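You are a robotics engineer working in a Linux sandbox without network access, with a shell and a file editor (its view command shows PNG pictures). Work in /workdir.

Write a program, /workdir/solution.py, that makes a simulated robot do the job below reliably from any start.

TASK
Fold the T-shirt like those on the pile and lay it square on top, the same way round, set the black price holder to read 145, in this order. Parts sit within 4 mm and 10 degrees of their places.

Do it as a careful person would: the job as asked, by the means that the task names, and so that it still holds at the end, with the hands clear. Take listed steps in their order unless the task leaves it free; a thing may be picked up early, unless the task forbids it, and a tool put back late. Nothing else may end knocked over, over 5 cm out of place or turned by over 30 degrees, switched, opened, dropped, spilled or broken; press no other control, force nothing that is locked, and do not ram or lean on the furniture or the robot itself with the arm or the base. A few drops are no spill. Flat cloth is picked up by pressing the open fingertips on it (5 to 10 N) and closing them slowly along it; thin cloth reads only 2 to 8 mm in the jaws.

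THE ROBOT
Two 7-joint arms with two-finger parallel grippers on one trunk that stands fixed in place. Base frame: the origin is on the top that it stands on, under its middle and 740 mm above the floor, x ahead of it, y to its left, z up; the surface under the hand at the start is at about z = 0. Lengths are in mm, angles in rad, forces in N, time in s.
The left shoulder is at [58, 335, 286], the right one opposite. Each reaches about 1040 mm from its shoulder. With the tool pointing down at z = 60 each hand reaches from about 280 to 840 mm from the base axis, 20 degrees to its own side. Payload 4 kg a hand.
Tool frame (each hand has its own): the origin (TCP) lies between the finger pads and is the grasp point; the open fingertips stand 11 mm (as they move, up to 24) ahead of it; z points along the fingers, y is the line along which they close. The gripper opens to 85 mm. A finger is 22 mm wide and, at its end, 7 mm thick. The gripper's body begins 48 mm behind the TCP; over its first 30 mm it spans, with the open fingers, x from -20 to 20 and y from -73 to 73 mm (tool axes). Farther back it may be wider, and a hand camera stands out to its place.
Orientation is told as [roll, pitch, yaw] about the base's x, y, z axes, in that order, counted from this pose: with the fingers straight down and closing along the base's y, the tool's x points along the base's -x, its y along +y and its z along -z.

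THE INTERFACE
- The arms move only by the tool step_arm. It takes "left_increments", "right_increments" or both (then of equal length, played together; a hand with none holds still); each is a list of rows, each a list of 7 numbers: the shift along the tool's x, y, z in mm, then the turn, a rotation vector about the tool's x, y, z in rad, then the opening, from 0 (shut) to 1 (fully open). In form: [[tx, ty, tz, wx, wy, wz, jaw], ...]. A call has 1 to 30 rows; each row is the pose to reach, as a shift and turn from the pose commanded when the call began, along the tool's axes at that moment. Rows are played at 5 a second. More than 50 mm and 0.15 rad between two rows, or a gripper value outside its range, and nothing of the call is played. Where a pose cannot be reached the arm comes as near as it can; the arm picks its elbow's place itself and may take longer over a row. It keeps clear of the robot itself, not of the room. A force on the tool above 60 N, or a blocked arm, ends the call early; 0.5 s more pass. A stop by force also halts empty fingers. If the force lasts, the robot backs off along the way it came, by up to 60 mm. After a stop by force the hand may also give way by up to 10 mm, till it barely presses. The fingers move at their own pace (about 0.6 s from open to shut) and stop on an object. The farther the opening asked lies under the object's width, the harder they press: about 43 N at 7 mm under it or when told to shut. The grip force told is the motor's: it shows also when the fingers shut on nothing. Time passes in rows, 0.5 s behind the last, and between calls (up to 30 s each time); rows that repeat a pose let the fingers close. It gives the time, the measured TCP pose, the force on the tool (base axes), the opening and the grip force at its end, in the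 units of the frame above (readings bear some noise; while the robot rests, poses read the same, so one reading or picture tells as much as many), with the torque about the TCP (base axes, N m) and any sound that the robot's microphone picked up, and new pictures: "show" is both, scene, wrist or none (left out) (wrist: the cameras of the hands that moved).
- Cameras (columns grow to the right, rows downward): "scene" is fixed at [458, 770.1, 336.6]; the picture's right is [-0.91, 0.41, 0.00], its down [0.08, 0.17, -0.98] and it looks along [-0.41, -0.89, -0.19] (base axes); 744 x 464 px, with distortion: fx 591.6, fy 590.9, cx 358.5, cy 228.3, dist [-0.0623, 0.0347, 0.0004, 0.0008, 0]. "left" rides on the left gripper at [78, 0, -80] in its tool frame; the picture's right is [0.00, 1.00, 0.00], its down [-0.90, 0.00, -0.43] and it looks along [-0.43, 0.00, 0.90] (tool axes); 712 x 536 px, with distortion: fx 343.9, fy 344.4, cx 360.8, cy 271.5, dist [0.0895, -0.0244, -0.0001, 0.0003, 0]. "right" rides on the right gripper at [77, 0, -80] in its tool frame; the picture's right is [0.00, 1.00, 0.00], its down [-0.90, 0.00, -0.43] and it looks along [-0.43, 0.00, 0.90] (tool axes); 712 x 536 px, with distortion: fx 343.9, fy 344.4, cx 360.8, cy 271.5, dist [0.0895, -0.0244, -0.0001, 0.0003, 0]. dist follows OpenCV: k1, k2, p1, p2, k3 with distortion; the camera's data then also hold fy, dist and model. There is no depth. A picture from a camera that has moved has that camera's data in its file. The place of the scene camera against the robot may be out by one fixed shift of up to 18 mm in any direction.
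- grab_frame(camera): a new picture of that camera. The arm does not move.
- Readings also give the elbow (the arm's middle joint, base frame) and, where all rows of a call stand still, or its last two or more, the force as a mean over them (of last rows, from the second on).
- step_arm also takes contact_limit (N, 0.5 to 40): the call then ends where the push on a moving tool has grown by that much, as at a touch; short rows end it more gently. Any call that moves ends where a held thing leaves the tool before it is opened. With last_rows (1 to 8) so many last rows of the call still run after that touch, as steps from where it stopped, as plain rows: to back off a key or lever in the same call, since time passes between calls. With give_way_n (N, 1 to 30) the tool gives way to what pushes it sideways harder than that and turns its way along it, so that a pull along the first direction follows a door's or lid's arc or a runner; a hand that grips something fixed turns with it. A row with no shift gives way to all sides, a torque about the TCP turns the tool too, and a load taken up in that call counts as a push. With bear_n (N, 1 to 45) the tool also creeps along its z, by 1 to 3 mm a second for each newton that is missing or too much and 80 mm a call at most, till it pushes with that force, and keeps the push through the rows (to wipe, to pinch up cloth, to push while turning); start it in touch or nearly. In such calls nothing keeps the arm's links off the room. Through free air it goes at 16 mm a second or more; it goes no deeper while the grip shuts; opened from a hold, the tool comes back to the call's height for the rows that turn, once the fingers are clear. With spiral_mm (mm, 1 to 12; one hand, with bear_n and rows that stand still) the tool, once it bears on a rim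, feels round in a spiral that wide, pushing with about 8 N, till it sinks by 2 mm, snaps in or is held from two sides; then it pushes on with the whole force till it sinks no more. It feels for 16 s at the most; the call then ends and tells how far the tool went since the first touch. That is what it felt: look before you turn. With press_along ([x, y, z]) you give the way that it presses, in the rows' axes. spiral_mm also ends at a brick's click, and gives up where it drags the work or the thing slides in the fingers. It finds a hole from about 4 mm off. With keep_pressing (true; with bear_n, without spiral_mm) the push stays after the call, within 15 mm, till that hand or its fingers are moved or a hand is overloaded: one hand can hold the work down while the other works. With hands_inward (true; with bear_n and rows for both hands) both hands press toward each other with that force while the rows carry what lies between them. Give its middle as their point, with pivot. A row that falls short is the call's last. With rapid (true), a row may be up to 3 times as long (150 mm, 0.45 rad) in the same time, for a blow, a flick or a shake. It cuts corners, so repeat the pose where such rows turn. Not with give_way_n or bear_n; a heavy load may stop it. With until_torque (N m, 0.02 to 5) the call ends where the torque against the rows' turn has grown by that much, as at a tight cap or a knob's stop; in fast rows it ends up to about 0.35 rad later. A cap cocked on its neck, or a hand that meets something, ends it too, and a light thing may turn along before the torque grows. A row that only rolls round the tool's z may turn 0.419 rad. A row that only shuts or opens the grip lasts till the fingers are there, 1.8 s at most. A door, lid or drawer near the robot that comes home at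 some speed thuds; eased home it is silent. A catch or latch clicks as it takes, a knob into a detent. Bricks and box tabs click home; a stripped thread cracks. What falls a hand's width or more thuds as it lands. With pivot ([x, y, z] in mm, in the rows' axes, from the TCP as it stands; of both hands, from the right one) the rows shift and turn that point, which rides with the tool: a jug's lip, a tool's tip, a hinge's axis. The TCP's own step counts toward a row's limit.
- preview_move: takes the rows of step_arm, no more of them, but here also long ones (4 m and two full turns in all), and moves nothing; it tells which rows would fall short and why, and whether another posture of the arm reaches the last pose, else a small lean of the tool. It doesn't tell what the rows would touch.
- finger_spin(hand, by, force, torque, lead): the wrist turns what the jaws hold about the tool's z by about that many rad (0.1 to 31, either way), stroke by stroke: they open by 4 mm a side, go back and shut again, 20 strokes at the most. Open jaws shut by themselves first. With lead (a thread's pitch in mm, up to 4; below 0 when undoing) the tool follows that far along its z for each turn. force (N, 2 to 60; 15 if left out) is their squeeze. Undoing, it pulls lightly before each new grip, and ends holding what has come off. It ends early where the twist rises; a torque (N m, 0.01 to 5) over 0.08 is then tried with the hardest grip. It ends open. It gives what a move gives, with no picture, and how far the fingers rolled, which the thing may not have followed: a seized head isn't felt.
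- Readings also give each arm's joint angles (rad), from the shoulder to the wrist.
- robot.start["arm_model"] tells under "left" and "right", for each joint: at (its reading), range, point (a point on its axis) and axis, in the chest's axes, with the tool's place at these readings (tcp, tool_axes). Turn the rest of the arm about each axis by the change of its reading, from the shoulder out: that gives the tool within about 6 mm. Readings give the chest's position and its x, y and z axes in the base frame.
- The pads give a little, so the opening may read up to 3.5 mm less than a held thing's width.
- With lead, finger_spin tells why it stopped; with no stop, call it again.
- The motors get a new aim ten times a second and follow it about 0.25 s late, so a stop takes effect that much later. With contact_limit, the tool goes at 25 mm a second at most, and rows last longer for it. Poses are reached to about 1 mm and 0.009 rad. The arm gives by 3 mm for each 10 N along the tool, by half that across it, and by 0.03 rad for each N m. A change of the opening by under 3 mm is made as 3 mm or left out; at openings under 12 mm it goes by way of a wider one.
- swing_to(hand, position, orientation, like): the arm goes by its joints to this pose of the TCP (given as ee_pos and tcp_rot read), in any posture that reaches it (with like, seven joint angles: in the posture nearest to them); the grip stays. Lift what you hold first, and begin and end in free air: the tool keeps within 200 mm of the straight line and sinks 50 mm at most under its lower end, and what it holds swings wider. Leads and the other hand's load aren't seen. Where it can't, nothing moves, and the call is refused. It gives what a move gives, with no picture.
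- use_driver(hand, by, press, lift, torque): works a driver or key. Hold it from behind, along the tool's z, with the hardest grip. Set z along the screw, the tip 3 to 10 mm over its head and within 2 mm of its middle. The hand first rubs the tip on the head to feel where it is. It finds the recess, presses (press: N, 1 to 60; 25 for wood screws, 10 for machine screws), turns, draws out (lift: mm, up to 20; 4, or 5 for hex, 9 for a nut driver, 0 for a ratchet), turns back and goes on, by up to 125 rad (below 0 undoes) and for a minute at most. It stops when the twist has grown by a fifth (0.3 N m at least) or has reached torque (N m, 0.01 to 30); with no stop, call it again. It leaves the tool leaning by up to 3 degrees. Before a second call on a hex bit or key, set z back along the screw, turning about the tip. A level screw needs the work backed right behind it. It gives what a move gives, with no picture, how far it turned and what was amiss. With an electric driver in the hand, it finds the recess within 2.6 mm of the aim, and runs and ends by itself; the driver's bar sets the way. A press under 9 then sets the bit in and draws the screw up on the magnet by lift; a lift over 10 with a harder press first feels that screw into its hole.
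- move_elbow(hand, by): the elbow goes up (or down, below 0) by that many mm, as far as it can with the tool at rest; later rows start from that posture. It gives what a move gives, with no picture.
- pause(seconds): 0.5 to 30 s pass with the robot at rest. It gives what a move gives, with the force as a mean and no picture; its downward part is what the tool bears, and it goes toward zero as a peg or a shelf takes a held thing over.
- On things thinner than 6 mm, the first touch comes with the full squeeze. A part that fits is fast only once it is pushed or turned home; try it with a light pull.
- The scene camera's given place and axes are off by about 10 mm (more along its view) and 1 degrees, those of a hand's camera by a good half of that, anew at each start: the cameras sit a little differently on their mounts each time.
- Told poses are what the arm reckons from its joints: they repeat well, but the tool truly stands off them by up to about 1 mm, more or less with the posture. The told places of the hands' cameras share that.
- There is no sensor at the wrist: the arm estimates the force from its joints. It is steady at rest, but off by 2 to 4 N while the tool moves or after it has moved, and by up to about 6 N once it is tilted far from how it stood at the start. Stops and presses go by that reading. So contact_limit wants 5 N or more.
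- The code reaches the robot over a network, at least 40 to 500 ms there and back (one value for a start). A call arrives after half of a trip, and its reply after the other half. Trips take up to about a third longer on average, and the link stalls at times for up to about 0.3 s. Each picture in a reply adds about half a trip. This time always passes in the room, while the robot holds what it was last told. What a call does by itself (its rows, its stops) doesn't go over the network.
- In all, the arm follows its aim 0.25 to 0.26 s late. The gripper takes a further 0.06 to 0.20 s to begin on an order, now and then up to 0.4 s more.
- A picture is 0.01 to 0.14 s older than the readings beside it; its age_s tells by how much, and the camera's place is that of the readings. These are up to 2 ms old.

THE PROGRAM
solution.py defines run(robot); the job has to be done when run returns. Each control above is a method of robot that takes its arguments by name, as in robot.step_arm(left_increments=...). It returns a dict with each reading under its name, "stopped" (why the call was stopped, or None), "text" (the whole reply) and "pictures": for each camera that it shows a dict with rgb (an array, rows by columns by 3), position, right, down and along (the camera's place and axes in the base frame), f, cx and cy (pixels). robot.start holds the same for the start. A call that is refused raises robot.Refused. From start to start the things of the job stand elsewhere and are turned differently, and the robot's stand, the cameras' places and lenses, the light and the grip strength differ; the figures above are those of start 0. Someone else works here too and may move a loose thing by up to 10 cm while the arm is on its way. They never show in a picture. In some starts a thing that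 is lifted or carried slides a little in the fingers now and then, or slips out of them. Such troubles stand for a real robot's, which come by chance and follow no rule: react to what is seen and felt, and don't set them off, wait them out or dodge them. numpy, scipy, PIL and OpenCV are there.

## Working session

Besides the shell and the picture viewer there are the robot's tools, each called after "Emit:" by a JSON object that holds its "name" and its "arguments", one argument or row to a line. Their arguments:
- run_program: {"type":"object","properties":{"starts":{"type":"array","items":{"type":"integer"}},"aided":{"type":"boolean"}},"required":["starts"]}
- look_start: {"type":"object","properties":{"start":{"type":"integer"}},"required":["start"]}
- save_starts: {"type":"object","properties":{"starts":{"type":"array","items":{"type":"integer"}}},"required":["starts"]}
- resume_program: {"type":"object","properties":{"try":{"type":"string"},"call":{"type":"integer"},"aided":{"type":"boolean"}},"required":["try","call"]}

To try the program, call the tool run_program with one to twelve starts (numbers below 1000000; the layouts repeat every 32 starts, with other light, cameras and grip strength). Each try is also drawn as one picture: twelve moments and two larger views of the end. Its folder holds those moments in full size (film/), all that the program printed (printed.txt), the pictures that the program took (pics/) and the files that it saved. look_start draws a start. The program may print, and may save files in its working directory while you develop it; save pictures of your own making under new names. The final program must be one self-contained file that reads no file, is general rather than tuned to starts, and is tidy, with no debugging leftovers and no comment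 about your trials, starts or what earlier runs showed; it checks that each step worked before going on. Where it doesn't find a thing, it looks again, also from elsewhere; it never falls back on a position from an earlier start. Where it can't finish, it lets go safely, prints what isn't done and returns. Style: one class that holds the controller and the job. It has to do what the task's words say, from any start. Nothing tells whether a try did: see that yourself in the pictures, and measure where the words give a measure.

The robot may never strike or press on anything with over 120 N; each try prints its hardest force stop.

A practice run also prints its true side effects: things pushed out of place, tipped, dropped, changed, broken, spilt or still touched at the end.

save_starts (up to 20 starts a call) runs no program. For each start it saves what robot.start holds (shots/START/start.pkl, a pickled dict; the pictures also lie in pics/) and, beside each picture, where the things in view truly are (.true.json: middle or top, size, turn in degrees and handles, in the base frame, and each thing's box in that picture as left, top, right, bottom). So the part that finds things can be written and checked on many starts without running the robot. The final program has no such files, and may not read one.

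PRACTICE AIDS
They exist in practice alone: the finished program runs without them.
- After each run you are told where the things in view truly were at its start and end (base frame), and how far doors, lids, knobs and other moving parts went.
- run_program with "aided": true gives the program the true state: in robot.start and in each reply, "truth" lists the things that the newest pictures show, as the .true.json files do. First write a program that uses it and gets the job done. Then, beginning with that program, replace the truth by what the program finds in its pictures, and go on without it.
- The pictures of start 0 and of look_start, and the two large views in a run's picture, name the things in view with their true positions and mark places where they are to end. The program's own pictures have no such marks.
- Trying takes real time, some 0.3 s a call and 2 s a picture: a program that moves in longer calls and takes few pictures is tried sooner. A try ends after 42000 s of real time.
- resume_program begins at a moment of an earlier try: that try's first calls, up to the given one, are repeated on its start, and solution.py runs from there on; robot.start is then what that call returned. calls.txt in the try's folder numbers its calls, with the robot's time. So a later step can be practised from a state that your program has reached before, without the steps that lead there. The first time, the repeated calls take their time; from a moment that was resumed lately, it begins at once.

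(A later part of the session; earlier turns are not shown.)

```bash
cd /workdir && sed -n 420,800p dev/job.py
```

```text
        plan = self.plan(wishes)
        note("carry", plan)
        self.move(*plan[2], **options)
        return self.holds(wishes)

    def drop(self, hands=HANDS):
        """Opens those of the hands that are shut and takes them up."""
        shut = [h for h in hands if self.jaw[h] == 0]
        if shut:
            self.grip(shut, 0.4)
            self.carry({h: [aim(self.pose(h), self.pose(h)[2] + 90)] for h in shut})

    def put_down(self):
        """Lowers whatever cloth is still held onto the lane, and lets go."""
        holding = [h for h in HANDS if self.holds([h]) and self.pose(h)[2] > 130]
        self.drop([h for h in HANDS if not self.holds([h])])
        if len(holding) == 1:
            self.stand_by(OTHER[holding[0]])
        if holding:
            self.carry({h: [aim([x, self.lane + SIDE[h] * (120 * len(holding) - 120)], z) for x, z in ((400, self.pose(h)[2]), (330, 110))] for h in holding})
        self.drop()

    def clearance(self, point):
        """The lowest height at which fingertips pass over the things near a point."""
        return max([0] + [box[5] + 30 for box in self.boxes.values() if box[5] < 200 and (abs(local(point, np.array(box[:3]))) - box[3:5]).max() < 28])

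    def pair(self, middle, turn, span, z, change=0.0):
        """Wishes for both hands, span apart round middle; turn is that of the line between them, from the y axis."""
        points = {h: middle + SIDE[h] * span / 2 * across(heading(turn)) for h in HANDS}
        return {h: [aim(point, max(z, self.clearance(point)), change)] for h, point in points.items()}

    def span(self):
        return np.linalg.norm(self.pose("left")[:3] - self.pose("right")[:3])

    def hoist(self, points, turn, z):
        """Wishes that take the cloth up from two points till it hangs over the lane, not quite taut."""
        left, right = points["left"][:2], points["right"][:2]
        span, middle = np.linalg.norm(left - right) - 20, np.array([400, self.lane])
        change = turn - wrap(bearing(left - right) - np.pi / 2)
        first = {h: [aim(points[h][:2] + SIDE[h] * 10 * unit(right - left), points[h][2] + 70)] for h in HANDS}
        return joined(first, *[self.pair(middle + (1 - share) * ((left + right) / 2 - middle), turn - (1 - share) * change, span, height * z, change / 3)
                               for share, height in ((1 / 3, 0.6), (2 / 3, 0.9), (1, 1))])

    def stretch(self, most):
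        """Draws the hands apart, to this span at most. Tells whether the cloth has come taut between them."""
        out = np.r_[unit(self.pose("left")[:3] - self.pose("right")[:3]) * (most - self.span()) / 2, 0, 0, 0]
        return not self.move({h: self.pose(h) + SIDE[h] * out for h in HANDS}, speed=60, contact_limit=5) and self.holds(HANDS)

    def lay(self, end, back, turn, drop):
        """Lays hanging cloth that long so that it trails from the hands at end along back, and lets go."""
        span = self.span() - 12
        steps = zip((1, 0.85, 0.6, 0.4, 0.2, 0), (1, 0.68, 0.42, 0.27, 0.13, 0), (0, 0, 0.3, 0.7, 1, 1))
        held = self.carry(joined(*[self.pair(end + way * back, turn, span - gather * max(span - 340, 0), 14 + height * (drop + 20))
                                   for way, height, gather in steps]))
        self.put_down()
        return held

    def trail(self, hand, low):
        """Wishes that hang the shirt from one hand and draw it out over the table; the way to its far end."""
        start, end = np.array([520, self.lane - 80 * SIDE[hand]]), np.array([220, self.lane + 160 * SIDE[hand]])
        return [aim([400, self.lane], 400), aim(start, 590), aim(start + 0.15 * (end - start), 0.6 * 590 + 0.4 * low), aim(end, low)], unit(start - end)

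    def hang_out(self, mask):
        """Hangs the shirt by one end, then by its lowest point, and lays it down held by the two farthest corners."""
        middle = GRID[mask].mean(0)
        grips = [self.corner(mask, way) for way in heading(np.arange(0, 6.28, 0.4))]
        grip = max(grips, key=lambda g: np.linalg.norm(g[0] - middle) - self.clearance(g[0]) - 3 * self.plan_pick({"right": g}, {"right": []})[1])
        for hand, low in (("right", 200), ("left", 280)):
            wishes, back = self.trail(hand, low)
            wishes = [aim(grip[0], 70), *wishes]
            if not self.pick({hand: grip}, {hand: wishes}, 0.5):
                return False
            self.drop([OTHER[hand]])
            self.stand_by(OTHER[hand])
            if not self.carry({hand: wishes}):
                return False
            shots = [shot for spot in ((380, 130, 400), (500, 120, 310)) for shot in self.glance({OTHER[hand]: spot})]
            mask = self.find_shirt(shots)[0]
            if not mask.any():
                return False
            grip = self.corner(mask, back)
            note("trail", self.find_shirt(shots), [grip])
        if not self.pick({"right": grip}, {"right": [aim([400, self.lane - 200], 300)]}, 0.5):
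            return False
        return self.spread(np.array([200, self.lane]), 310)

    def spread(self, end, drop, turn=0.0, back=None):
        """Lifts what both hands hold, draws it taut and lays it down."""
        if not self.carry(self.hoist({h: self.pose(h) for h in HANDS}, turn, drop + 45)) or not self.stretch(570):
            return False
        note("SPAN", self.span())
        return self.lay(end, np.array([min(drop + 80, 650 - end[0]), 0]) if back is None else back, turn, drop)

    def respread(self, grips, end, drop, turn=0.0, back=None):
        return self.pick(grips, self.hoist({h: np.r_[g[0], 0] for h, g in grips.items()}, turn, drop + 45)) and self.spread(end, drop, turn, back)

    def spread_by_apex(self, mask):
        """Lays the shirt down anew by the corner that hung lowest and the nearer of the two that were held."""
        apex = self.corner(mask, heading(0.0))
        ends = {h: self.corner(mask, unit([-1, SIDE[h]])) for h in HANDS}
        hand = min(HANDS, key=lambda h: abs(np.linalg.norm(ends[h][0] - apex[0]) - 280))
        grips = {hand: ends[hand], OTHER[hand]: apex}
        note("apex", None, grips.values())
        return self.respread(grips, np.array([175, self.lane - 25 * SIDE[hand]]), 420)

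    def spread_by_shoulders(self, mask):
        """Lays the shirt down anew by the corners that trailed last, so that a turned-up hem drops open."""
        grips = {h: self.corner(mask, unit([self.ahead, SIDE[h]])) for h in HANDS}
        note("shoulders", None, grips.values())
        return self.respread(grips, np.array([175, self.lane]), 400)

    def spread_by_hem(self, corners, face_up):
        """Lays the shirt face down by its hem. Where the hands would cross, it first gets a quarter turn."""
        grips = dict(zip(HANDS, corners[::-1] if face_up == (self.ahead > 0) else corners))
        turn = wrap(bearing(grips["left"][0] - grips["right"][0]) - np.pi / 2)
        note("hem", None, corners)
        if abs(turn) > 1.85:
            quarter, end = -np.sign(turn) * np.pi / 2, np.array([375, self.lane + 80])
            if not self.respread({h: grips[OTHER[h]] for h in HANDS}, end, 412, quarter, np.array([0, -200])):
                return False
            mask = self.look()[0]
            ways = {h: -SIDE[h] * across(heading(quarter)) for h in HANDS}
            grips = {h: self.corner(mask, unit(way + [0, 1]), end + 150 * way + [0, 15]) for h, way in ways.items()}
            note("quarter", None, grips.values())
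        end = np.array([self.hem_x + 28 * self.ahead, self.lane])
        return self.respread(grips, end, 412, back=np.array([(650 if self.ahead > 0 else 260) - end[0], 0]))

    def lay_out(self):
        """Gets the shirt to lie flat on its face, turned against the pile. Gives its place and outline."""
        steps = [None, None]
        for _ in range(12):
            mask, colours = self.look()
            if not mask.any():
                mask, colours = self.find_shirt(self.survey(40))
            if not mask.any():
                return None
            place, corners = self.find_hem(mask)
            face_up, stuck = self.shows_print(mask, colours), not corners
            if corners and not face_up and self.ahead * np.cos(place[2]) > 0.95:
                place, uneven = self.find_middle(mask, place)
                short = self.flatness(mask, place) < FLAT
                note("flat", (place, uneven, self.flatness(mask, place)))
                if not short.any() and uneven < 4 and self.ahead * np.cos(place[2]) > 0.978:
                    return place, mask
                stuck = short[-1] or steps[-2] == "hem"
            if steps.count("hem") > 3 or steps[-2:] == [None, None] or not corners and (steps[-1] is None or steps[-2:] == ["apex", "apex"]):
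                steps = [None, "hang" if self.hang_out(mask) else None]
            elif stuck and steps[-1] == "hem":
                steps.append("shoulders" if self.spread_by_shoulders(mask) else None)
            elif corners:
                steps.append("hem" if self.spread_by_hem(corners, face_up) else None)
            else:
                steps.append("apex" if self.spread_by_apex(mask) else None)
            self.put_down()
        return None

    def fold_over(self, moves, opening=0.35):
        """Takes points of the cloth's edge, one a hand, in arcs to their goals and lays them down there at a height."""
        grips, arcs = [], []
        for start, goal, z in moves:
            way, height = unit(goal - start), 14 + 0.31 * np.linalg.norm(goal - start)
            grips.append((start, way))
            arcs.append([aim(start + share * (goal - start), rise * height + share * z * (1 - rise), lean=-lean * way)
                         for share, rise, lean in ((0.15, 0.7, 0), (0.5, 1, 0), (0.85, 0.7, 0.3), (1, 0, 0.4))])
        if len(moves) == 1:
            self.stand_by(OTHER[self.hand_for(moves[0][0])])
            hands = [self.hand_for(moves[0][0])]
        else:
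            hands = min(HANDS, HANDS[::-1], key=lambda order: self.plan_pick(dict(zip(order, grips)), dict(zip(order, arcs)))[0])
        grips, arcs = dict(zip(hands, grips)), dict(zip(hands, arcs))
        note("grips", None, grips.values())
        if self.pick(grips, arcs, opening):
            self.carry(arcs, speed=150)
            self.grip(hands, opening)
            self.carry({h: [aim(self.pose(h)[:2] + 20 * way, self.pose(h)[2] + 80, lean=-0.4 * way)] for h, (_, way) in grips.items()})
        self.drop()

    @staticmethod
    def overhangs(mask, place, side):
        """Moves that fold in the hem's corner and the sleeve on one side, as far as they lie beyond the crease.

        The bend takes up some cloth, so a taut flap is laid less far in than a bunched one. The hem
        is folded narrower than the shoulders, so that it stays hidden under them.
        """
        points = local(GRID[mask], place) * [1, side]
        hem = np.percentile(points[:, 0], 1)
        moves = []
        for first, last, width, bunched, z in ((hem + 22, hem + 40, CREASE - 6, 120, 14), (290, 375, CREASE, 175, 22)):
            part = points[(points[:, 0] > first) & (points[:, 0] < last)]
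            if len(part) and part[:, 1].max() > CREASE + 30:
                x, y = part[part[:, 1] > part[:, 1].max() - 12, 0].mean(), part[:, 1].max() - 11
                crease = width + np.clip((y + 11 - bunched) / 3, 0, 20)
                moves.append((*placed(np.array([[x, y], [x, 2 * crease - y]]) * [1, side], place), z))
        return moves

    def fold_sides(self, place, mask):
        """Folds the flat shirt to a strip. Gives the strip, if it is even."""
        for _ in range(5):
            moves = max((self.overhangs(mask, place, side) for side in (1, -1)), key=len)
            if moves:
                self.fold_over(moves)
                mask = self.look()[0]
        return self.find_strip(mask, place[2])

    @staticmethod
    def roll(points, way, track):
        """Wishes that take both hands from their points along a track of shifts along way, heights and leans."""
        return {h: [aim(points[h][:2] + shift * way, z, lean=lean * way) for shift, z, lean in track] for h in HANDS}

    def fold_shoulders(self, place, half, mask, retries=2):
        """Draws the strip out by its shoulders and rolls them back over the hem, so low that the sleeves stay in.

        Half way it looks where the hem has come to lie. Gives the packet's place and half sides, if it is neat.
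        """
        points, ahead, grips = local(GRID[mask & (GRID[..., 0] < self.edge + 4)], place), heading(place[2]), {}
        beyond = 4 * FOLDED[0] + 22 - 2 * half[0]
        for hand in HANDS:
            side = SIDE[hand] * self.ahead
            y = side * (np.percentile(side * points[points[:, 0] > points[:, 0].max() - 60, 1], 98) - 15)
            grips[hand] = placed([points[abs(points[:, 1] - y) < 8, 0].max() - 18, y], place), -ahead
        note("grips", None, grips.values())
        track = ((25, 40, 0), (130, 65, 0.3), (115, 110, 0.3), (15, 128, 0.3), (-130, 122, 0.1), (-330, 26, 0.5))
        picked = self.pick(grips, self.roll({h: grips[h][0] for h in HANDS}, ahead, track))
        held = {h: self.pose(h)[:2] for h in HANDS}
        if not picked or not self.carry(self.roll(held, ahead, track[:-1]), speed=150):
            self.carry(self.roll(held, ahead, ((0, 20, 0),)), speed=150)
            self.drop()
            strip = retries and self.find_strip(self.look()[0], place[2])
            return strip and self.fold_shoulders(*strip, retries - 1)
        far, width = (held["left"] + held["right"]) / 2 + 130 * ahead, (held["left"] - held["right"]) @ across(ahead)
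        found = self.find_shirt([self.picture(h) for h in HANDS])
        note("look", found)
        points = local(GRID[found[0]], place)
        if not len(points):
            return None
        end = np.percentile(points[:, 0], 1.5)
        hem = placed([end, np.percentile(points[points[:, 0] < end + 60, 1], [3, 97]).mean()], place)
        way = unit(far - hem)
        note("roll", (local(hem, place), wrap(bearing(way) - place[2]), width))
        ends = {h: hem - beyond * way + SIDE[h] * width / 2 * across(way) for h in HANDS}
        self.carry(self.roll(ends, way, ((60, 78, 0.4), (0, 26, 0.5))), speed=150)
        self.grip(HANDS, 0.4)
        self.carry(self.roll(ends, way, ((-20, 106, 0.4),)))
        mask, colours = self.look(hem[0] + 50 * self.ahead)
        packet, half, fill, excess = self.find_box(GRID[mask], bearing(-way))
        note("packet", (packet, half, fill, excess, self.shows_print(mask, colours)), packet)
        return (packet, half) if abs(half - FOLDED).max() < 20 and fill > 0.9 and excess < 20 and self.shows_print(mask, colours) else None

    def scoops(self, packet, half, depth):
        """The way on which both hands take the packet by its sides near the fold and lay it on the pile, collar first."""
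        here = np.r_[placed([CLAMP - half[0], 0], packet), packet[2]]
        there = np.r_[placed([CLAMP - half[0] - 6, 0], self.pile), packet[2] + wrap(self.pile[2] - packet[2])]
        stations = [(here, *station) for station in ((0, -52, 80), (0, -52, 10), (0, 0, 10), (0, 0, 60), (20, 0, PILE_TOP + 190))]
        stations += [(there, ahead, reach, PILE_TOP + z) for ahead, reach, z in
                     ((135, 0, 190), (125, 0, 150), (65, 0, 105), (20, 0, 60), (0, 0, 24), (0, -55, 30), (0, -55, 130))]
        ways = {}
        for hand in HANDS:
            side, options = -SIDE[hand] * self.ahead, []
            for toe, tilt, camera in itertools.product(np.arange(-0.8, 0.81, 0.1), (0.55, 0.7, 0.85), (0, np.pi)):
                inward = side * (toe - np.pi / 2)
                yaw = inward + side * np.pi / 2 + camera
                way = np.array([np.r_[placed([ahead, side * (half[1] - depth)] + reach * heading(inward), place), z, place[2] + yaw, tilt * heading(inward - yaw)]
                                for place, ahead, reach, z in stations])
                way[:, 3] -= 2 * np.pi * np.round(self.posture(hand, way)[5].mean() / (2 * np.pi))
                strain = self.strain({hand: way, OTHER[hand]: np.broadcast_to(self.rest(OTHER[hand]), way.shape)}).max()
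                options.append((strain + 25 * toe ** 2 - 40 * tilt + 2 * abs(self.posture(hand, way)[5]).max(), way))
            ways[hand] = min(options, key=lambda option: option[0])[1]
        return [dict(zip(HANDS, way)) for way in zip(*ways.values())]

    def transfer(self, packet, half):
        """Scoops the packet up with all its layers, draws it taut and lays it on the pile."""
        self.locate_pile()
        above, beside, under, lifted, *laying, down, out, clear = self.scoops(packet, half, 27)
        self.travel({h: np.r_[above[h], 0.6] for h in HANDS})
        self.move({h: beside[h] + [0, 0, 28, 0, 0, 0] for h in HANDS})
        for hand in HANDS:
            self.move({hand: beside[hand]}, speed=25, contact_limit=5)
        level = {h: self.pose(h)[2] for h in HANDS}
        for deeper in (0, 0.25):
            thin = [h for h in HANDS if self.jaw[h] or self.gap(h) < 5]
            if thin:
                self.grip(thin, 0.6)
                self.move({h: np.r_[(under[h] + deeper * (under[h] - beside[h]))[:2], level[h], under[h][3:]] for h in thin}, speed=60)
                self.grip(thin, 0.0)
                note("gaps", [self.gap(h) for h in HANDS])
        if not self.holds(HANDS):
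            return False
        self.move({h: np.r_[self.pose(h)[:2], lifted[h][2:]] for h in HANDS}, speed=150)
        self.stretch(self.span() + 44)
        wider = (self.span() - np.linalg.norm(lifted["left"][:2] - lifted["right"][:2])) / 2 - 3
        note("wider", wider)
        for way in (*laying, down, out, clear):
            apart = unit(way["left"][:2] - way["right"][:2])
            for hand in HANDS:
                way[hand][:2] += SIDE[hand] * wider * apart
        if not self.move(*laying[:2], speed=150) or not self.holds(HANDS):
            return False
        note("scene")
        self.move(*laying[2:], down, speed=120)
        self.grip(HANDS, 0.4)
        self.move(out, clear, speed=120)
        return True

    def take_off(self):
        """Lifts the shirt straight up off the pile."""
        hand, point = self.hand_for(self.pile), placed([20, 0], self.pile)
        wishes = {hand: [aim(point, PILE_TOP + z) for z in (150, 390)]}
        self.stand_by(OTHER[hand])
        if self.pick({hand: (point, heading(self.pile[2]))}, wishes, 0.5, PILE_TOP + 20):
            self.carry(wishes)

    def fold_shirt(self):
        """Lays the shirt out, folds it and stacks it; begins anew where a step comes out badly."""
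        for attempts_left in (3, 2, 1, 0):
            flat = self.lay_out()
            strip = flat and self.fold_sides(*flat)
            packet = strip and self.fold_shoulders(*strip)
            note("cycle", (bool(flat), bool(strip), bool(packet)))
            if packet and self.transfer(*packet):
                if self.misfit() < 3 * (3 - attempts_left):
                    return True
                if not attempts_left:
                    print("Not done well: the shirt lies on the pile, but not as neatly as asked.")
                    return True
                self.take_off()
            self.put_down()
        return False

    # ------------------------------------------------------------------ seeing

    def picture(self, hand):
        shot = self.call("grab_frame", camera=hand)["pictures"][hand]
        return {**self.mounted(shot, self.mount[hand]), "open": self.jaw[hand] > 0.9}

    def view(self, hand, target, yaw, distance, lean=0.0):
        """Pictures of a point with the camera on the side yaw: one, or none where the arm can't."""
        steps = np.array([0, -0.2, 0.2, -0.4, 0.4])
        poses = np.array(list(itertools.product([0], [0], [0], wrap(yaw) + np.array([0, -2, 2]) * np.pi, lean + steps, steps)))
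        poses[:, :3] = target - axes(poses) @ (CAMERA + distance * SIGHT)
        strain = self.strain_of(hand, poses)
        best = np.argmin(strain + 10 * np.hypot(poses[:, 4] - lean, poses[:, 5]) + 0.1 * abs(poses[:, 3] - self.pose(hand)[3]))
        if strain[best] > 5:
            return []
        self.travel({hand: np.r_[poses[best], not self.holds([hand])]})
        return [self.picture(hand)]

    @staticmethod
    def mounted(shot, fix):
        """The picture with its camera shifted and turned on its mount by fix."""
        frame = np.array([shot["right"], shot["down"], shot["along"]])
        right, down, along = Rotation.from_rotvec(fix[3:] / 400).as_matrix() @ frame
        return {**shot, "position": shot["position"] + fix[:3] @ frame, "right": right, "down": down, "along": along}

    @staticmethod
    def project(shot, points):
        off = np.asarray(points, float) - shot["position"]
        depth = np.maximum(off @ shot["along"], 1e-3)
        x, y = np.clip(off @ shot["right"] / depth, -1.6, 1.6), np.clip(off @ shot["down"] / depth, -1.6, 1.6)
        k1, k2, p1, p2, k3 = shot["dist"]
        r = np.minimum(x * x + y * y, 2.0)
        gain = 1 + r * (k1 + r * (k2 + r * k3))
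        return np.stack([shot["cx"] + shot["f"] * (x * gain + 2 * p1 * x * y + p2 * (r + 2 * x * x)),
                         shot["cy"] + shot["fy"] * (y * gain + p1 * (r + 2 * y * y) + 2 * p2 * x * y)], -1)

    @staticmethod
    def rays(shot, pixels):
        lens = np.array([[shot["f"], 0, shot["cx"]], [0, shot["fy"], shot["cy"]], [0, 0, 1]])
        flat = cv2.undistortPoints(np.array(pixels, float).reshape(-1, 1, 2), lens, np.array(shot["dist"], float))[:, 0]
        return flat[:, :1] * shot["right"] + flat[:, 1:] * shot["down"] + shot["along"]

    def ground(self, shot, pixels, z=0.0):
        rays = self.rays(shot, pixels)
        return shot["position"] + rays * ((z - shot["position"][2]) / rays[:, 2:])

    def sample(self, shot, points, image=None):
        """The picture's values at an array of points; nan outside of it and behind the fingers."""
        image = shot["rgb"] if image is None else image
        u, v = np.moveaxis(self.project(shot, points).astype(np.float32), -1, 0)
        values = cv2.remap(image, u, v, cv2.INTER_LINEAR).astype(np.float32)
        hidden = (v > 335) & (abs(u - shot["cx"]) > 100) if shot.get("open", True) else v > np.where(abs(u - shot["cx"]) < 75, 295, 372)
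        values[hidden | (u < 1) | (u > image.shape[1] - 2) | (v < 1) | (v > image.shape[0] - 2)] = np.nan
```

```bash
cd /workdir && sed -n 800,1130p dev/job.py
```

```text
        values[hidden | (u < 1) | (u > image.shape[1] - 2) | (v < 1) | (v > image.shape[0] - 2)] = np.nan
        return values

    def overhead(self, shots, z):
        """A map of the plane at height z, black where no picture shows it."""
        return median_of([self.sample(shot, raised(GRID, z)) for shot in shots], 0)

    def matches(self, shots, reach):
        """Pixels at which pairs of pictures show the same spot of the table's plane."""
        step, size = 1.5, 18
        middle = np.mean([shot["position"][:2] for shot in shots], 0)
        grid = raised(np.stack(np.meshgrid(*[np.arange(m - 360, m + 360, step) for m in middle], indexing="ij"), -1), 0.0)
        edge, maps, found = size + reach, [], []
        for shot in shots:
            flat = self.sample(shot, grid, np.log(blurred(shot["rgb"].mean(2), 0.7) + 12))
            seen = cv2.erode(np.isfinite(flat).astype(np.uint8), np.ones((41, 41)))
            flat = np.nan_to_num(flat, nan=np.nanmean(flat))
            detail = blurred(flat, 0.8) - blurred(flat, 4)
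            maps.append((np.tanh(detail / 0.02), np.pad(seen[edge:-edge - 1, edge:-edge - 1], (edge, edge + 1))))
        for i, j in itertools.combinations(range(len(shots)), 2):
            (first, seen), (second, also_seen) = maps[i], maps[j]
            spots, pairs = cv2.goodFeaturesToTrack(first, 120, 0.02, 14, mask=seen & also_seen, blockSize=15), []
            for x, y in [] if spots is None else spots[:, 0].astype(int):
                score = cv2.matchTemplate(second[y - edge:y + edge + 1, x - edge:x + edge + 1],
                                          first[y - size:y + size + 1, x - size:x + size + 1], cv2.TM_CCOEFF_NORMED)
                _, best, _, (u, v) = cv2.minMaxLoc(score)
                if best > 0.55 and 0 < min(u, v) and max(u, v) < 2 * reach:
                    w = score[v - 1:v + 2, u - 1:u + 2].astype(float)
                    twist = (w[0, 0] + w[2, 2] - w[0, 2] - w[2, 0]) / 4
                    curve = np.array([[w[:, 1] @ [1, -2, 1], twist], [twist, w[1] @ [1, -2, 1]]])
                    if np.linalg.eigvalsh(curve)[1] < -0.008:
                        peak = np.array([v, u]) - reach - np.linalg.solve(curve, [w[2, 1] - w[0, 1], w[1, 2] - w[1, 0]]) / 2
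                        pairs.append((grid[y, x], grid[y, x] + np.r_[peak * step, 0]))
            if pairs:
                found.append((i, j, *(self.project(shots[k], spots) for k, spots in zip((i, j), zip(*pairs)))))
        return found

    def calibrate(self, shots):
        """Finds how a hand's camera sits on its mount, from the grain of the table in several of its pictures."""
        fix = np.zeros(6)
        for reach, scales in ((24, (8, 3, 1.5)), (5, (1, 0.6))):
            matches = self.matches([self.mounted(shot, fix) for shot in shots], reach)

            def misses(trial):
                moved = [self.mounted(shot, trial) for shot in shots]
                return np.concatenate([self.ground(moved[i], a) - self.ground(moved[j], b) for i, j, a, b in matches])[:, :2]

            for scale in np.repeat(scales, 4) if matches else ():
                miss = misses(fix)
                slope = np.stack([misses(fix + step) - miss for step in np.eye(6)], -1).reshape(-1, 6)
                weighted = slope.T * np.repeat((1 + (miss ** 2).sum(1) / scale ** 2) ** -2, 2)
                fix = fix - np.linalg.solve(weighted @ slope + 0.05 * np.eye(6), weighted @ miss.ravel() + 0.05 * fix)
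        return fix

    def survey(self, shift=0.0):
        """Pictures of the whole table from both hands, with which their cameras are calibrated."""
        shots = {h: [] for h in HANDS}
        self.mount = {h: np.zeros(6) for h in HANDS}
        for poses in zip(*SURVEY.values()):
            self.travel({h: np.r_[pose[0] + shift, pose[1], pose[2] + shift, pose[3:], not self.holds([h])] for h, pose in zip(SURVEY, poses)})
            for hand in HANDS:
                shots[hand].append(self.picture(hand))
        self.mount = {h: self.calibrate(shots[h]) for h in HANDS}
        return [self.mounted(shot, self.mount[h]) for h in HANDS for shot in shots[h]]

    @staticmethod
    def search(score, mean, spread, rounds=10, count=300):
        """Maximises score, which rates rows of numbers, by drawing ever nearer round the best."""
        random = np.random.default_rng(0)
        mean, shape = np.array(mean, float), np.diag(np.array(spread, float))
        for _ in range(rounds):
            trials = mean + random.standard_normal((count, len(mean))) @ shape
            best = trials[np.argsort(-score(trials))[:count // 10]]
            mean, shape = best.mean(0), np.linalg.cholesky(0.75 * np.cov(best.T) + 0.25 * shape.T @ shape).T
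        return mean, score(mean[None])[0]

    def fit_edges(self, shots, edges, place, spread):
        """The place near the given one at which a thing's edges lie best on those in the pictures, and how well."""
        counts = [max(2, int(np.linalg.norm(b - a) / 7)) for a, b in edges]
        points = np.concatenate([np.linspace(a, b, count + 2)[1:-1] for (a, b), count in zip(edges, counts)])
        along = np.repeat(unit(edges[:, 1] - edges[:, 0]), counts, 0)
        for blur, share in ((2.0, 1.0), (0.7, 0.3)):
            views, turn = [], frames(place)
            for shot in shots:
                image = blurred(np.log(blurred(shot["rgb"], 0.5) + 12), blur)
                dv, du = np.gradient(image, axis=(0, 1))
                u, v = across(unit(self.project(shot, place[:3] + (points + along) @ turn.T) - self.project(shot, place[:3] + points @ turn.T))).T
                views.append((shot, blur * np.stack([du * du, 2 * du * dv, dv * dv], -1).sum(2), np.c_[u * u, u * v, v * v]))

            def score(places):
                where = places[:, None, :3] + points @ frames(places).swapaxes(1, 2)
                step = np.sqrt(np.maximum(np.nan_to_num([(self.sample(shot, where, image) * way).sum(-1) for shot, image, way in views]), 0))
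                return (step / (step + 0.12)).mean((0, 2))

            place, quality = self.search(score, place, share * np.array(spread))
        return place, quality

    @staticmethod
    def bar(angle, hx, hy, cell, y=0.0, hole=None):
        """A kernel that averages a map over a turned rectangle, or over a frame round a hole."""
        size = int(np.hypot(hx, hy + abs(y)) / cell) + 2
        grid = cell * (np.moveaxis(np.indices((2 * size + 1,) * 2), 0, -1) - size)
        off = abs(np.stack([grid @ heading(angle), grid @ across(heading(angle)) - y], -1))
        outer, inner = (np.clip((half - off) / cell + 0.5, 0, 1).prod(-1) for half in ([hx, hy], hole or [-cell, -cell]))
        return ((outer - inner) / (outer - inner).sum()).astype(np.float32)

    def rectangles(self, inside, outside, hx, hy, rim=12):
        """For each cell of GRID, the best score and turn of a rectangle rated by two maps: in it and round it."""
        angles = np.arange(0, np.pi, 0.08)
        scores = np.array([cv2.filter2D(inside.astype(np.float32), -1, self.bar(a, hx - 4, hy - 4, CELL))
                           + cv2.filter2D(outside.astype(np.float32), -1, self.bar(a, hx + 4 + rim, hy + 4 + rim, CELL, hole=[hx + 4, hy + 4]))
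                           for a in angles])
        return scores.max(0), angles[scores.argmax(0)]

    def off_robot(self):
        feet = np.array([*(s[:2] for s in self.shoulder.values()), self.boxes["foot"][:2]])
        return np.linalg.norm(GRID[:, :, None] - feet, axis=-1).min(-1) > 90

    # ------------------------------------------------------------------ seeing the shirts

    def find_pile(self, shots, where=True):
        """The place of the pile, turned toward the collar, which lies away from the print; and how well it fits."""
        image = self.overhead(shots, PILE_TOP) * np.array(where)[..., None]
        blue, filled = is_blue(image), blue_patches(image, 5000)
        score, angle = self.rectangles(filled, -filled, *FOLDED)
        best = np.unravel_index(score.argmax(), score.shape)
        near = np.linalg.norm(GRID - GRID[best], axis=-1) < 190
        points, inside = GRID[near][::3], 2 * filled[near][::3] - 1

        def overlap(places):
            return np.array([np.clip((FOLDED - abs(local(points, p))).min(-1) / 6 + 0.5, 0, 1) @ inside for p in places])

        place = self.search(overlap, np.r_[GRID[best], angle[best]], [3, 3, 0.04], 5, 60)[0]
        within = local(GRID, place)
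        if within[~blue & (abs(within) < FOLDED - 14).all(-1), 0].sum() > 0:
            place[2] += np.pi
        return np.r_[place[:2], wrap(place[2])], score[best]

    def locate_pile(self):
        """Looks at the pile from close by, and notes where it lies now."""
        shots = self.views(np.r_[self.pile[:2], PILE_TOP], self.pile[2] + ALL_ROUND[1:], 330, -0.25)
        pile, fit = self.find_pile(shots, np.linalg.norm(GRID - self.pile[:2], axis=-1) < 250) if shots else (None, 0)
        note("pile", (self.pile, pile, fit, len(shots)))
        if fit > 0.8:
            self.pile = np.r_[pile[:2], self.pile[2] + wrap(2 * (pile[2] - self.pile[2])) / 2]
            self.boxes["pile"] = (*self.pile, *(FOLDED + 10), PILE_TOP + 4)

    def relief(self, shots):
        """Heights of the blue cloth on the pile, on PILE_GRID: where the pictures agree on its knit. 0 beside it."""
        grid, levels, images, scores = placed(PILE_GRID, self.pile), PILE_TOP + np.arange(-4, 70, 2.0), [], []
        for shot in shots:
            grey = np.log(shot["rgb"].mean(2) + 12)
            images.append(np.dstack([np.tanh((blurred(grey, 0.7) - blurred(grey, 2.5)) / 0.02), blue_patches(shot["rgb"], 20000)]))
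        for z in levels:
            knit, blue = np.moveaxis([self.sample(shot, raised(grid, z), image) for shot, image in zip(shots, images)], -1, 0)
            knit = np.array([view / np.sqrt(blurred(view ** 2, 4) + 1e-3) for view in np.nan_to_num(knit)])
            scores.append(np.where(((blue > 0.5).sum(0) > 1) & ~(blue < 0.5).any(0), blurred(knit.sum(0) ** 2 - (knit ** 2).sum(0), 4), -99))
        return np.where(np.max(scores, 0) > -99, levels[np.argmax(scores, 0)], 0)

    def find_collar(self, shots, heights):
        """The middle of the half ring of seams on top of the pile, from the pile's middle, and how clearly it shows."""
        points = raised(placed(PILE_GRID, self.pile), cv2.medianBlur(heights.astype(np.uint8), 15))
        grey = np.log([self.sample(shot, points).mean(-1) + 12 for shot in shots])
        grey = np.nansum(grey, 0) / np.maximum(np.isfinite(grey).sum(0), 1)
        slope = np.tensordot([1, 1j], np.gradient(blurred(grey, 0.8) - blurred(grey, 2.5)), 1)
        seams = cv2.erode((heights > 0).astype(np.uint8), np.ones((13, 13))) * slope ** 2 / (abs(slope) ** 2 + 0.004 ** 2)
        off = np.arange(-62, 63)[:, None] + 1j * np.arange(-62, 63)
        arc = ((abs(abs(off) - 51) < 11) & (off.real < -15)) * np.exp(2j * np.angle(off))
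        score = (cv2.filter2D(seams.real, -1, arc.real) + cv2.filter2D(seams.imag, -1, arc.imag)) * (PILE_GRID[..., 0] > 60) / abs(arc).sum()
        return PILE_GRID[np.unravel_index(score.argmax(), score.shape)], score.max()

    def misfit(self):
        """By how much (mm) the shirt on the pile misses the size, place, smoothness or collar asked; below 0 is good."""
        self.grip(HANDS, 1.0)
        top, yaws = np.r_[self.pile[:2], PILE_TOP], self.pile[2] + ALL_ROUND[1:]
        shots = self.views(top, yaws, 330, -0.25) + self.views(top, yaws[::2], 330, 0.15)
        heights = self.relief(shots) if len(shots) > 1 else np.zeros(PILE_GRID.shape[:2])
        note("after", shots)
        if not heights.any():
            return np.inf
        points = PILE_GRID[heights > 0]
        place, half, fill, _ = self.find_box(PILE_GRID[::2, ::2][heights[::2, ::2] > 0], 0.0)
        low, high = np.percentile(heights[(abs(PILE_GRID + [25, 0]) < [65, 68]).all(-1)], [5, 97]) - PILE_TOP
        collar, clear = self.find_collar(shots, heights)
        misses = [*(abs(points).max(0) - FOLDED - 20), *(2 * abs(half - FOLDED) - 23), abs(local(points, place)[:, 1]).max() - half[1] - 14.5,
                  100 * (0.92 - fill), 8 - low, high - 52, abs(collar[0] - 115) - 22, abs(collar[1]) - 20, 100 * (0.2 - clear)]
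        note("misfit", np.array(misses))
        return max(misses)

    def find_edge(self, shots, y):
        """The x at which the table ends ahead of the robot, near this y."""
        strip = self.overhead(shots, 0.0)[:, abs(GRID[0, :, 1] - y) < 130]
        tint = np.log((strip[..., 0] + 8) / (strip[..., 2] + 8))
        wood = np.median(tint[(GRID[:, 0, 0] > 130) & (GRID[:, 0, 0] < 500)][tint[(GRID[:, 0, 0] > 130) & (GRID[:, 0, 0] < 500)] > 0])
        like = (abs(tint - wood) < 0.3 * wood) | is_blue(strip)
        return GRID[np.cumsum((like.mean(1) - 0.5) * (GRID[:, 0, 0] > 200)).argmax(), 0, 0]

    def find_shirt(self, shots):
        """The cells of GRID that the loose shirt covers in all pictures, and their colours."""
        x, y, turn, hx, hy, top = self.boxes["pile"]
        corners = placed(ring(hx - 6, hy - 6, 0)[:, 0], np.array([x, y, turn]))
        votes, views = [], []
        for shot in shots:
            hull = cv2.convexHull(self.project(shot, raised(corners, top)).astype(np.int32))
            image = np.dstack([shot["rgb"], cv2.fillConvexPoly(np.zeros(shot["rgb"].shape[:2], np.uint8), hull, 255)])
            view = self.sample(shot, raised(GRID, 6.0), image)
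            view[view[..., 3] > 0] = np.nan
            views.append(view[..., :3])
            votes.append(np.where(np.isnan(view[..., 0]), 0, 2 * blue_patches(view[..., :3], 200) - 1))
        mask = (np.sum(votes, 0) > 0) & ((abs(local(GRID, np.array([x, y, turn]))) - [hx, hy]).max(-1) > -10)
        found = patches(cv2.morphologyEx(mask.astype(np.uint8), cv2.MORPH_CLOSE, np.ones((3, 3))), 2500)
        return (found[0] if found else mask & False), np.array(views)

    def glance(self, spots):
        """Pictures of the lane from above, for each hand from an x, a distance to its side and a height."""
        self.travel({h: np.array([x, self.lane + y * SIDE[h], z, SIDE[h] * np.pi / 2, -0.12, 0, 1]) for h, (x, y, z) in spots.items()})
        return [self.picture(h) for h in spots]

    def look(self, x=None):
        found = self.find_shirt(self.glance({h: (x or self.hem_x + 225 * self.ahead, 130, 400) for h in HANDS}))
        note("look", found)
        return found

    @staticmethod
    def shape(points):
        """1 at the points that lie on the flat shirt, else 0."""
        drawn = cv2.fillPoly(np.zeros((600, 600), np.uint8), [(SHIRT + [100, 300]).astype(np.int32)[:, ::-1]], 1)
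        index = np.clip(points + [100, 300], 0, 599).astype(int)
        return drawn[index[..., 0], index[..., 1]]

    def find_hem(self, mask):
        """The place of the flat shirt that covers the cloth best, and grips at its hem's corners if both lie open."""
        def weight(points):
            hem = np.clip(1 - points[..., 0] / 120, 0, 1) * (0.5 + abs(points[..., 1]) / 153)
            rim = (points[..., 0] > -25) & (points[..., 0] < 170) & (abs(points[..., 1]) < 178)
            return np.where(self.shape(points), 1 + hem, -2.0 * rim).astype(np.float32)

        coarse, cells = mask[::4, ::4].astype(np.float32), 4 * CELL * (np.moveaxis(np.indices((81, 81)), 0, -1) - 40)
        angles = np.arange(0, 2 * np.pi, 0.1)
        scores = np.array([cv2.filter2D(coarse, -1, weight(local(cells, np.array([0, 0, a])) + [200, 0]), borderType=cv2.BORDER_CONSTANT) for a in angles])
        best = np.unravel_index(scores.argmax(), scores.shape)
        points = GRID[::2, ::2][mask[::2, ::2]]
        place = self.search(lambda places: np.array([weight(local(points, np.r_[p[:2], p[2]]) + [200, 0]).sum() for p in places]),
                            np.r_[GRID[::4, ::4][best[1:]], angles[best[0]]], [4, 4, 0.04], 4, 60)[0]
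        place = np.r_[placed([-200, 0], place), wrap(place[2])]
        wanted = placed([[0, 153], [0, -153]], place)
        corners = [self.corner(mask, heading(place[2] + side * 0.75 * np.pi), near) for side, near in zip((1, -1), wanted)]
        body = mask[(abs(local(GRID, place) - [120, 0]) < [110, 140]).all(-1)].mean()
        off = max(np.linalg.norm(point - near) for (point, _), near in zip(corners, wanted))
        note("hemfit", (round(body, 2), round(off), mask.sum() * 4 / 125000), place)
        return place, corners if off < 62 and body > 0.88 else None

    def find_middle(self, mask, place):
        """The place of the flat shirt by its waist and neck, however its sleeves and hem lie; how uneven the neckline is."""
        near = np.linalg.norm(GRID[::2, ::2] - placed([200, 0], place), axis=-1) < 300
        points, covered = GRID[::2, ::2][near], mask[::2, ::2][near]
        x, y = local(points, place).T
        weight = (2.0 * covered - 1) * (x > 50) * ((abs(y) < 125) | (x < 225))
        best = self.search(lambda places: np.array([weight @ self.shape(local(points, p) + [200, 0]) for p in places]),
                           np.r_[placed([200, 0], place), place[2]], [8, 6, 0.04], 6, 60)[0]
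        x, y = (local(GRID[mask], best) + [200, 0]).T
        ys, fits = np.arange(-76, 77, 2), []
        outline, wanted = np.array([x[abs(y - v) < 2].max(initial=0) for v in np.arange(-112, 113, 2)]), np.interp(abs(ys), *NECKLINE)
        for first in range(len(outline) - len(ys) + 1):
            off = outline[first:first + len(ys)] - wanted
            fits.append((abs(off - np.polyval(np.polyfit(ys, off, 1), ys)).mean(), 2 * first - 36))
        uneven, neck = min(fits)
        waist = np.percentile(y[abs(x - 110) < 50], [2, 98]).mean()
        place = np.r_[placed([-90, waist], best), best[2] + (neck - waist) / 296]
        return np.r_[placed([-110, 0], place), place[2]], uneven

    @staticmethod
    def find_box(points, turn):
        """The rectangle, turned about so, that holds the cloth's points but for its tips.

        Gives its place and half sides, the share of it that is filled, and how far the tips stick out.
        """
        points, boxes = points if len(points) else np.zeros((1, 2)), []
        for trial in turn + np.arange(-0.3, 0.3, 0.01):
            low, high = np.percentile(local(points, np.array([0, 0, trial])), [3, 97], axis=0)
            boxes.append((np.r_[placed((low + high) / 2, np.array([0, 0, trial])), trial], (high - low) / 1.88))
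        place, half = min(boxes, key=lambda box: box[1].prod())
        out = (abs(local(points, place)) - half).max(-1)
        return place, half, (out < 0).sum() * CELL ** 2 / (4 * half.prod() + 1), out.max()

    def find_strip(self, mask, turn):
        """The place, half sides and outline of the shirt, if it lies as an even strip."""
        place, half, _, excess = self.find_box(GRID[mask], turn)
        note("strip", (place, half, excess), place)
        return (place, half, mask) if half[0] > 178 and 76 < half[1] < 102 and excess < 24 else None

    def flatness(self, mask, place):
        """Shares of the flat shirt's outline that are filled: each sleeve and shoulder, the collar and the body."""
        points = local(GRID, place)
        inside, x, y = self.shape(points) > 0, points[..., 0], points[..., 1]
        parts = [y > 165, y < -165, (x > 345) & (y > 60), (x > 345) & (y < -60), (x > 345) & (abs(y) < 60), x < 250]
        return np.array([mask[inside & part].mean() for part in parts])

    @staticmethod
    def shows_print(mask, colours):
        inner = cv2.erode(mask.astype(np.uint8), np.ones((9, 9))) > 0
        light = np.fmin.reduce(colours[:, inner, 0] / (colours[:, inner, 2] + 10))
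        return (light > 0.85).sum() * CELL ** 2 > 500

    def corner(self, mask, way, near=None, inset=16):
        """A grip at the cloth's farthest point in a direction: a point just inside of it, and the way in."""
        points = GRID[mask & (GRID[..., 0] < self.edge - 6)]
        if near is not None:
            points = points[np.linalg.norm(points - near, axis=1) < np.linalg.norm(points - near, axis=1).min() + 70]
        end = points[(points @ way).argmax()]
        points = points[np.linalg.norm(points - end, axis=1) < 50]
        inward = unit(points.mean(0) - end)
        depth = points @ inward
        return points[depth < depth.min() + 2 * inset].mean(0) * 0.5 + (end + inset * inward) * 0.5, inward

    def choose_lane(self, y):
        """The y, near the given one, at which the flat shirt keeps clearest of the other things."""
        outline = np.concatenate([np.linspace(a, b, 6) for a, b in zip(SHIRT, SHIRT[1:])] + [[[x, y] for x in (380, 420) for y in (-235, 235)]])
        options = y + np.arange(-120, 121, 5)
        points = outline * [self.ahead, 1] + np.c_[np.full(len(options), self.hem_x), options][:, None]
        gaps = np.min([(abs(local(points, np.array(box[:3]))) - box[3:5]).max(-1) for box in self.boxes.values()], 0)
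        return options[(np.exp(-gaps / 20).sum(1) + abs(options - y) / 100).argmin()]

    # ------------------------------------------------------------------ the price

    def tints(self, shots, z):
        """Maps of the plane at height z: how much bluer and how much lighter it is than the table (logarithms)."""
        maps = []
        for shot in shots:
            view = self.sample(shot, raised(GRID, z))
            table = (abs(GRID - [320, 0]) < [220, 700]).all(-1) & (view[..., 0] > 0.9 * view[..., 2])
```

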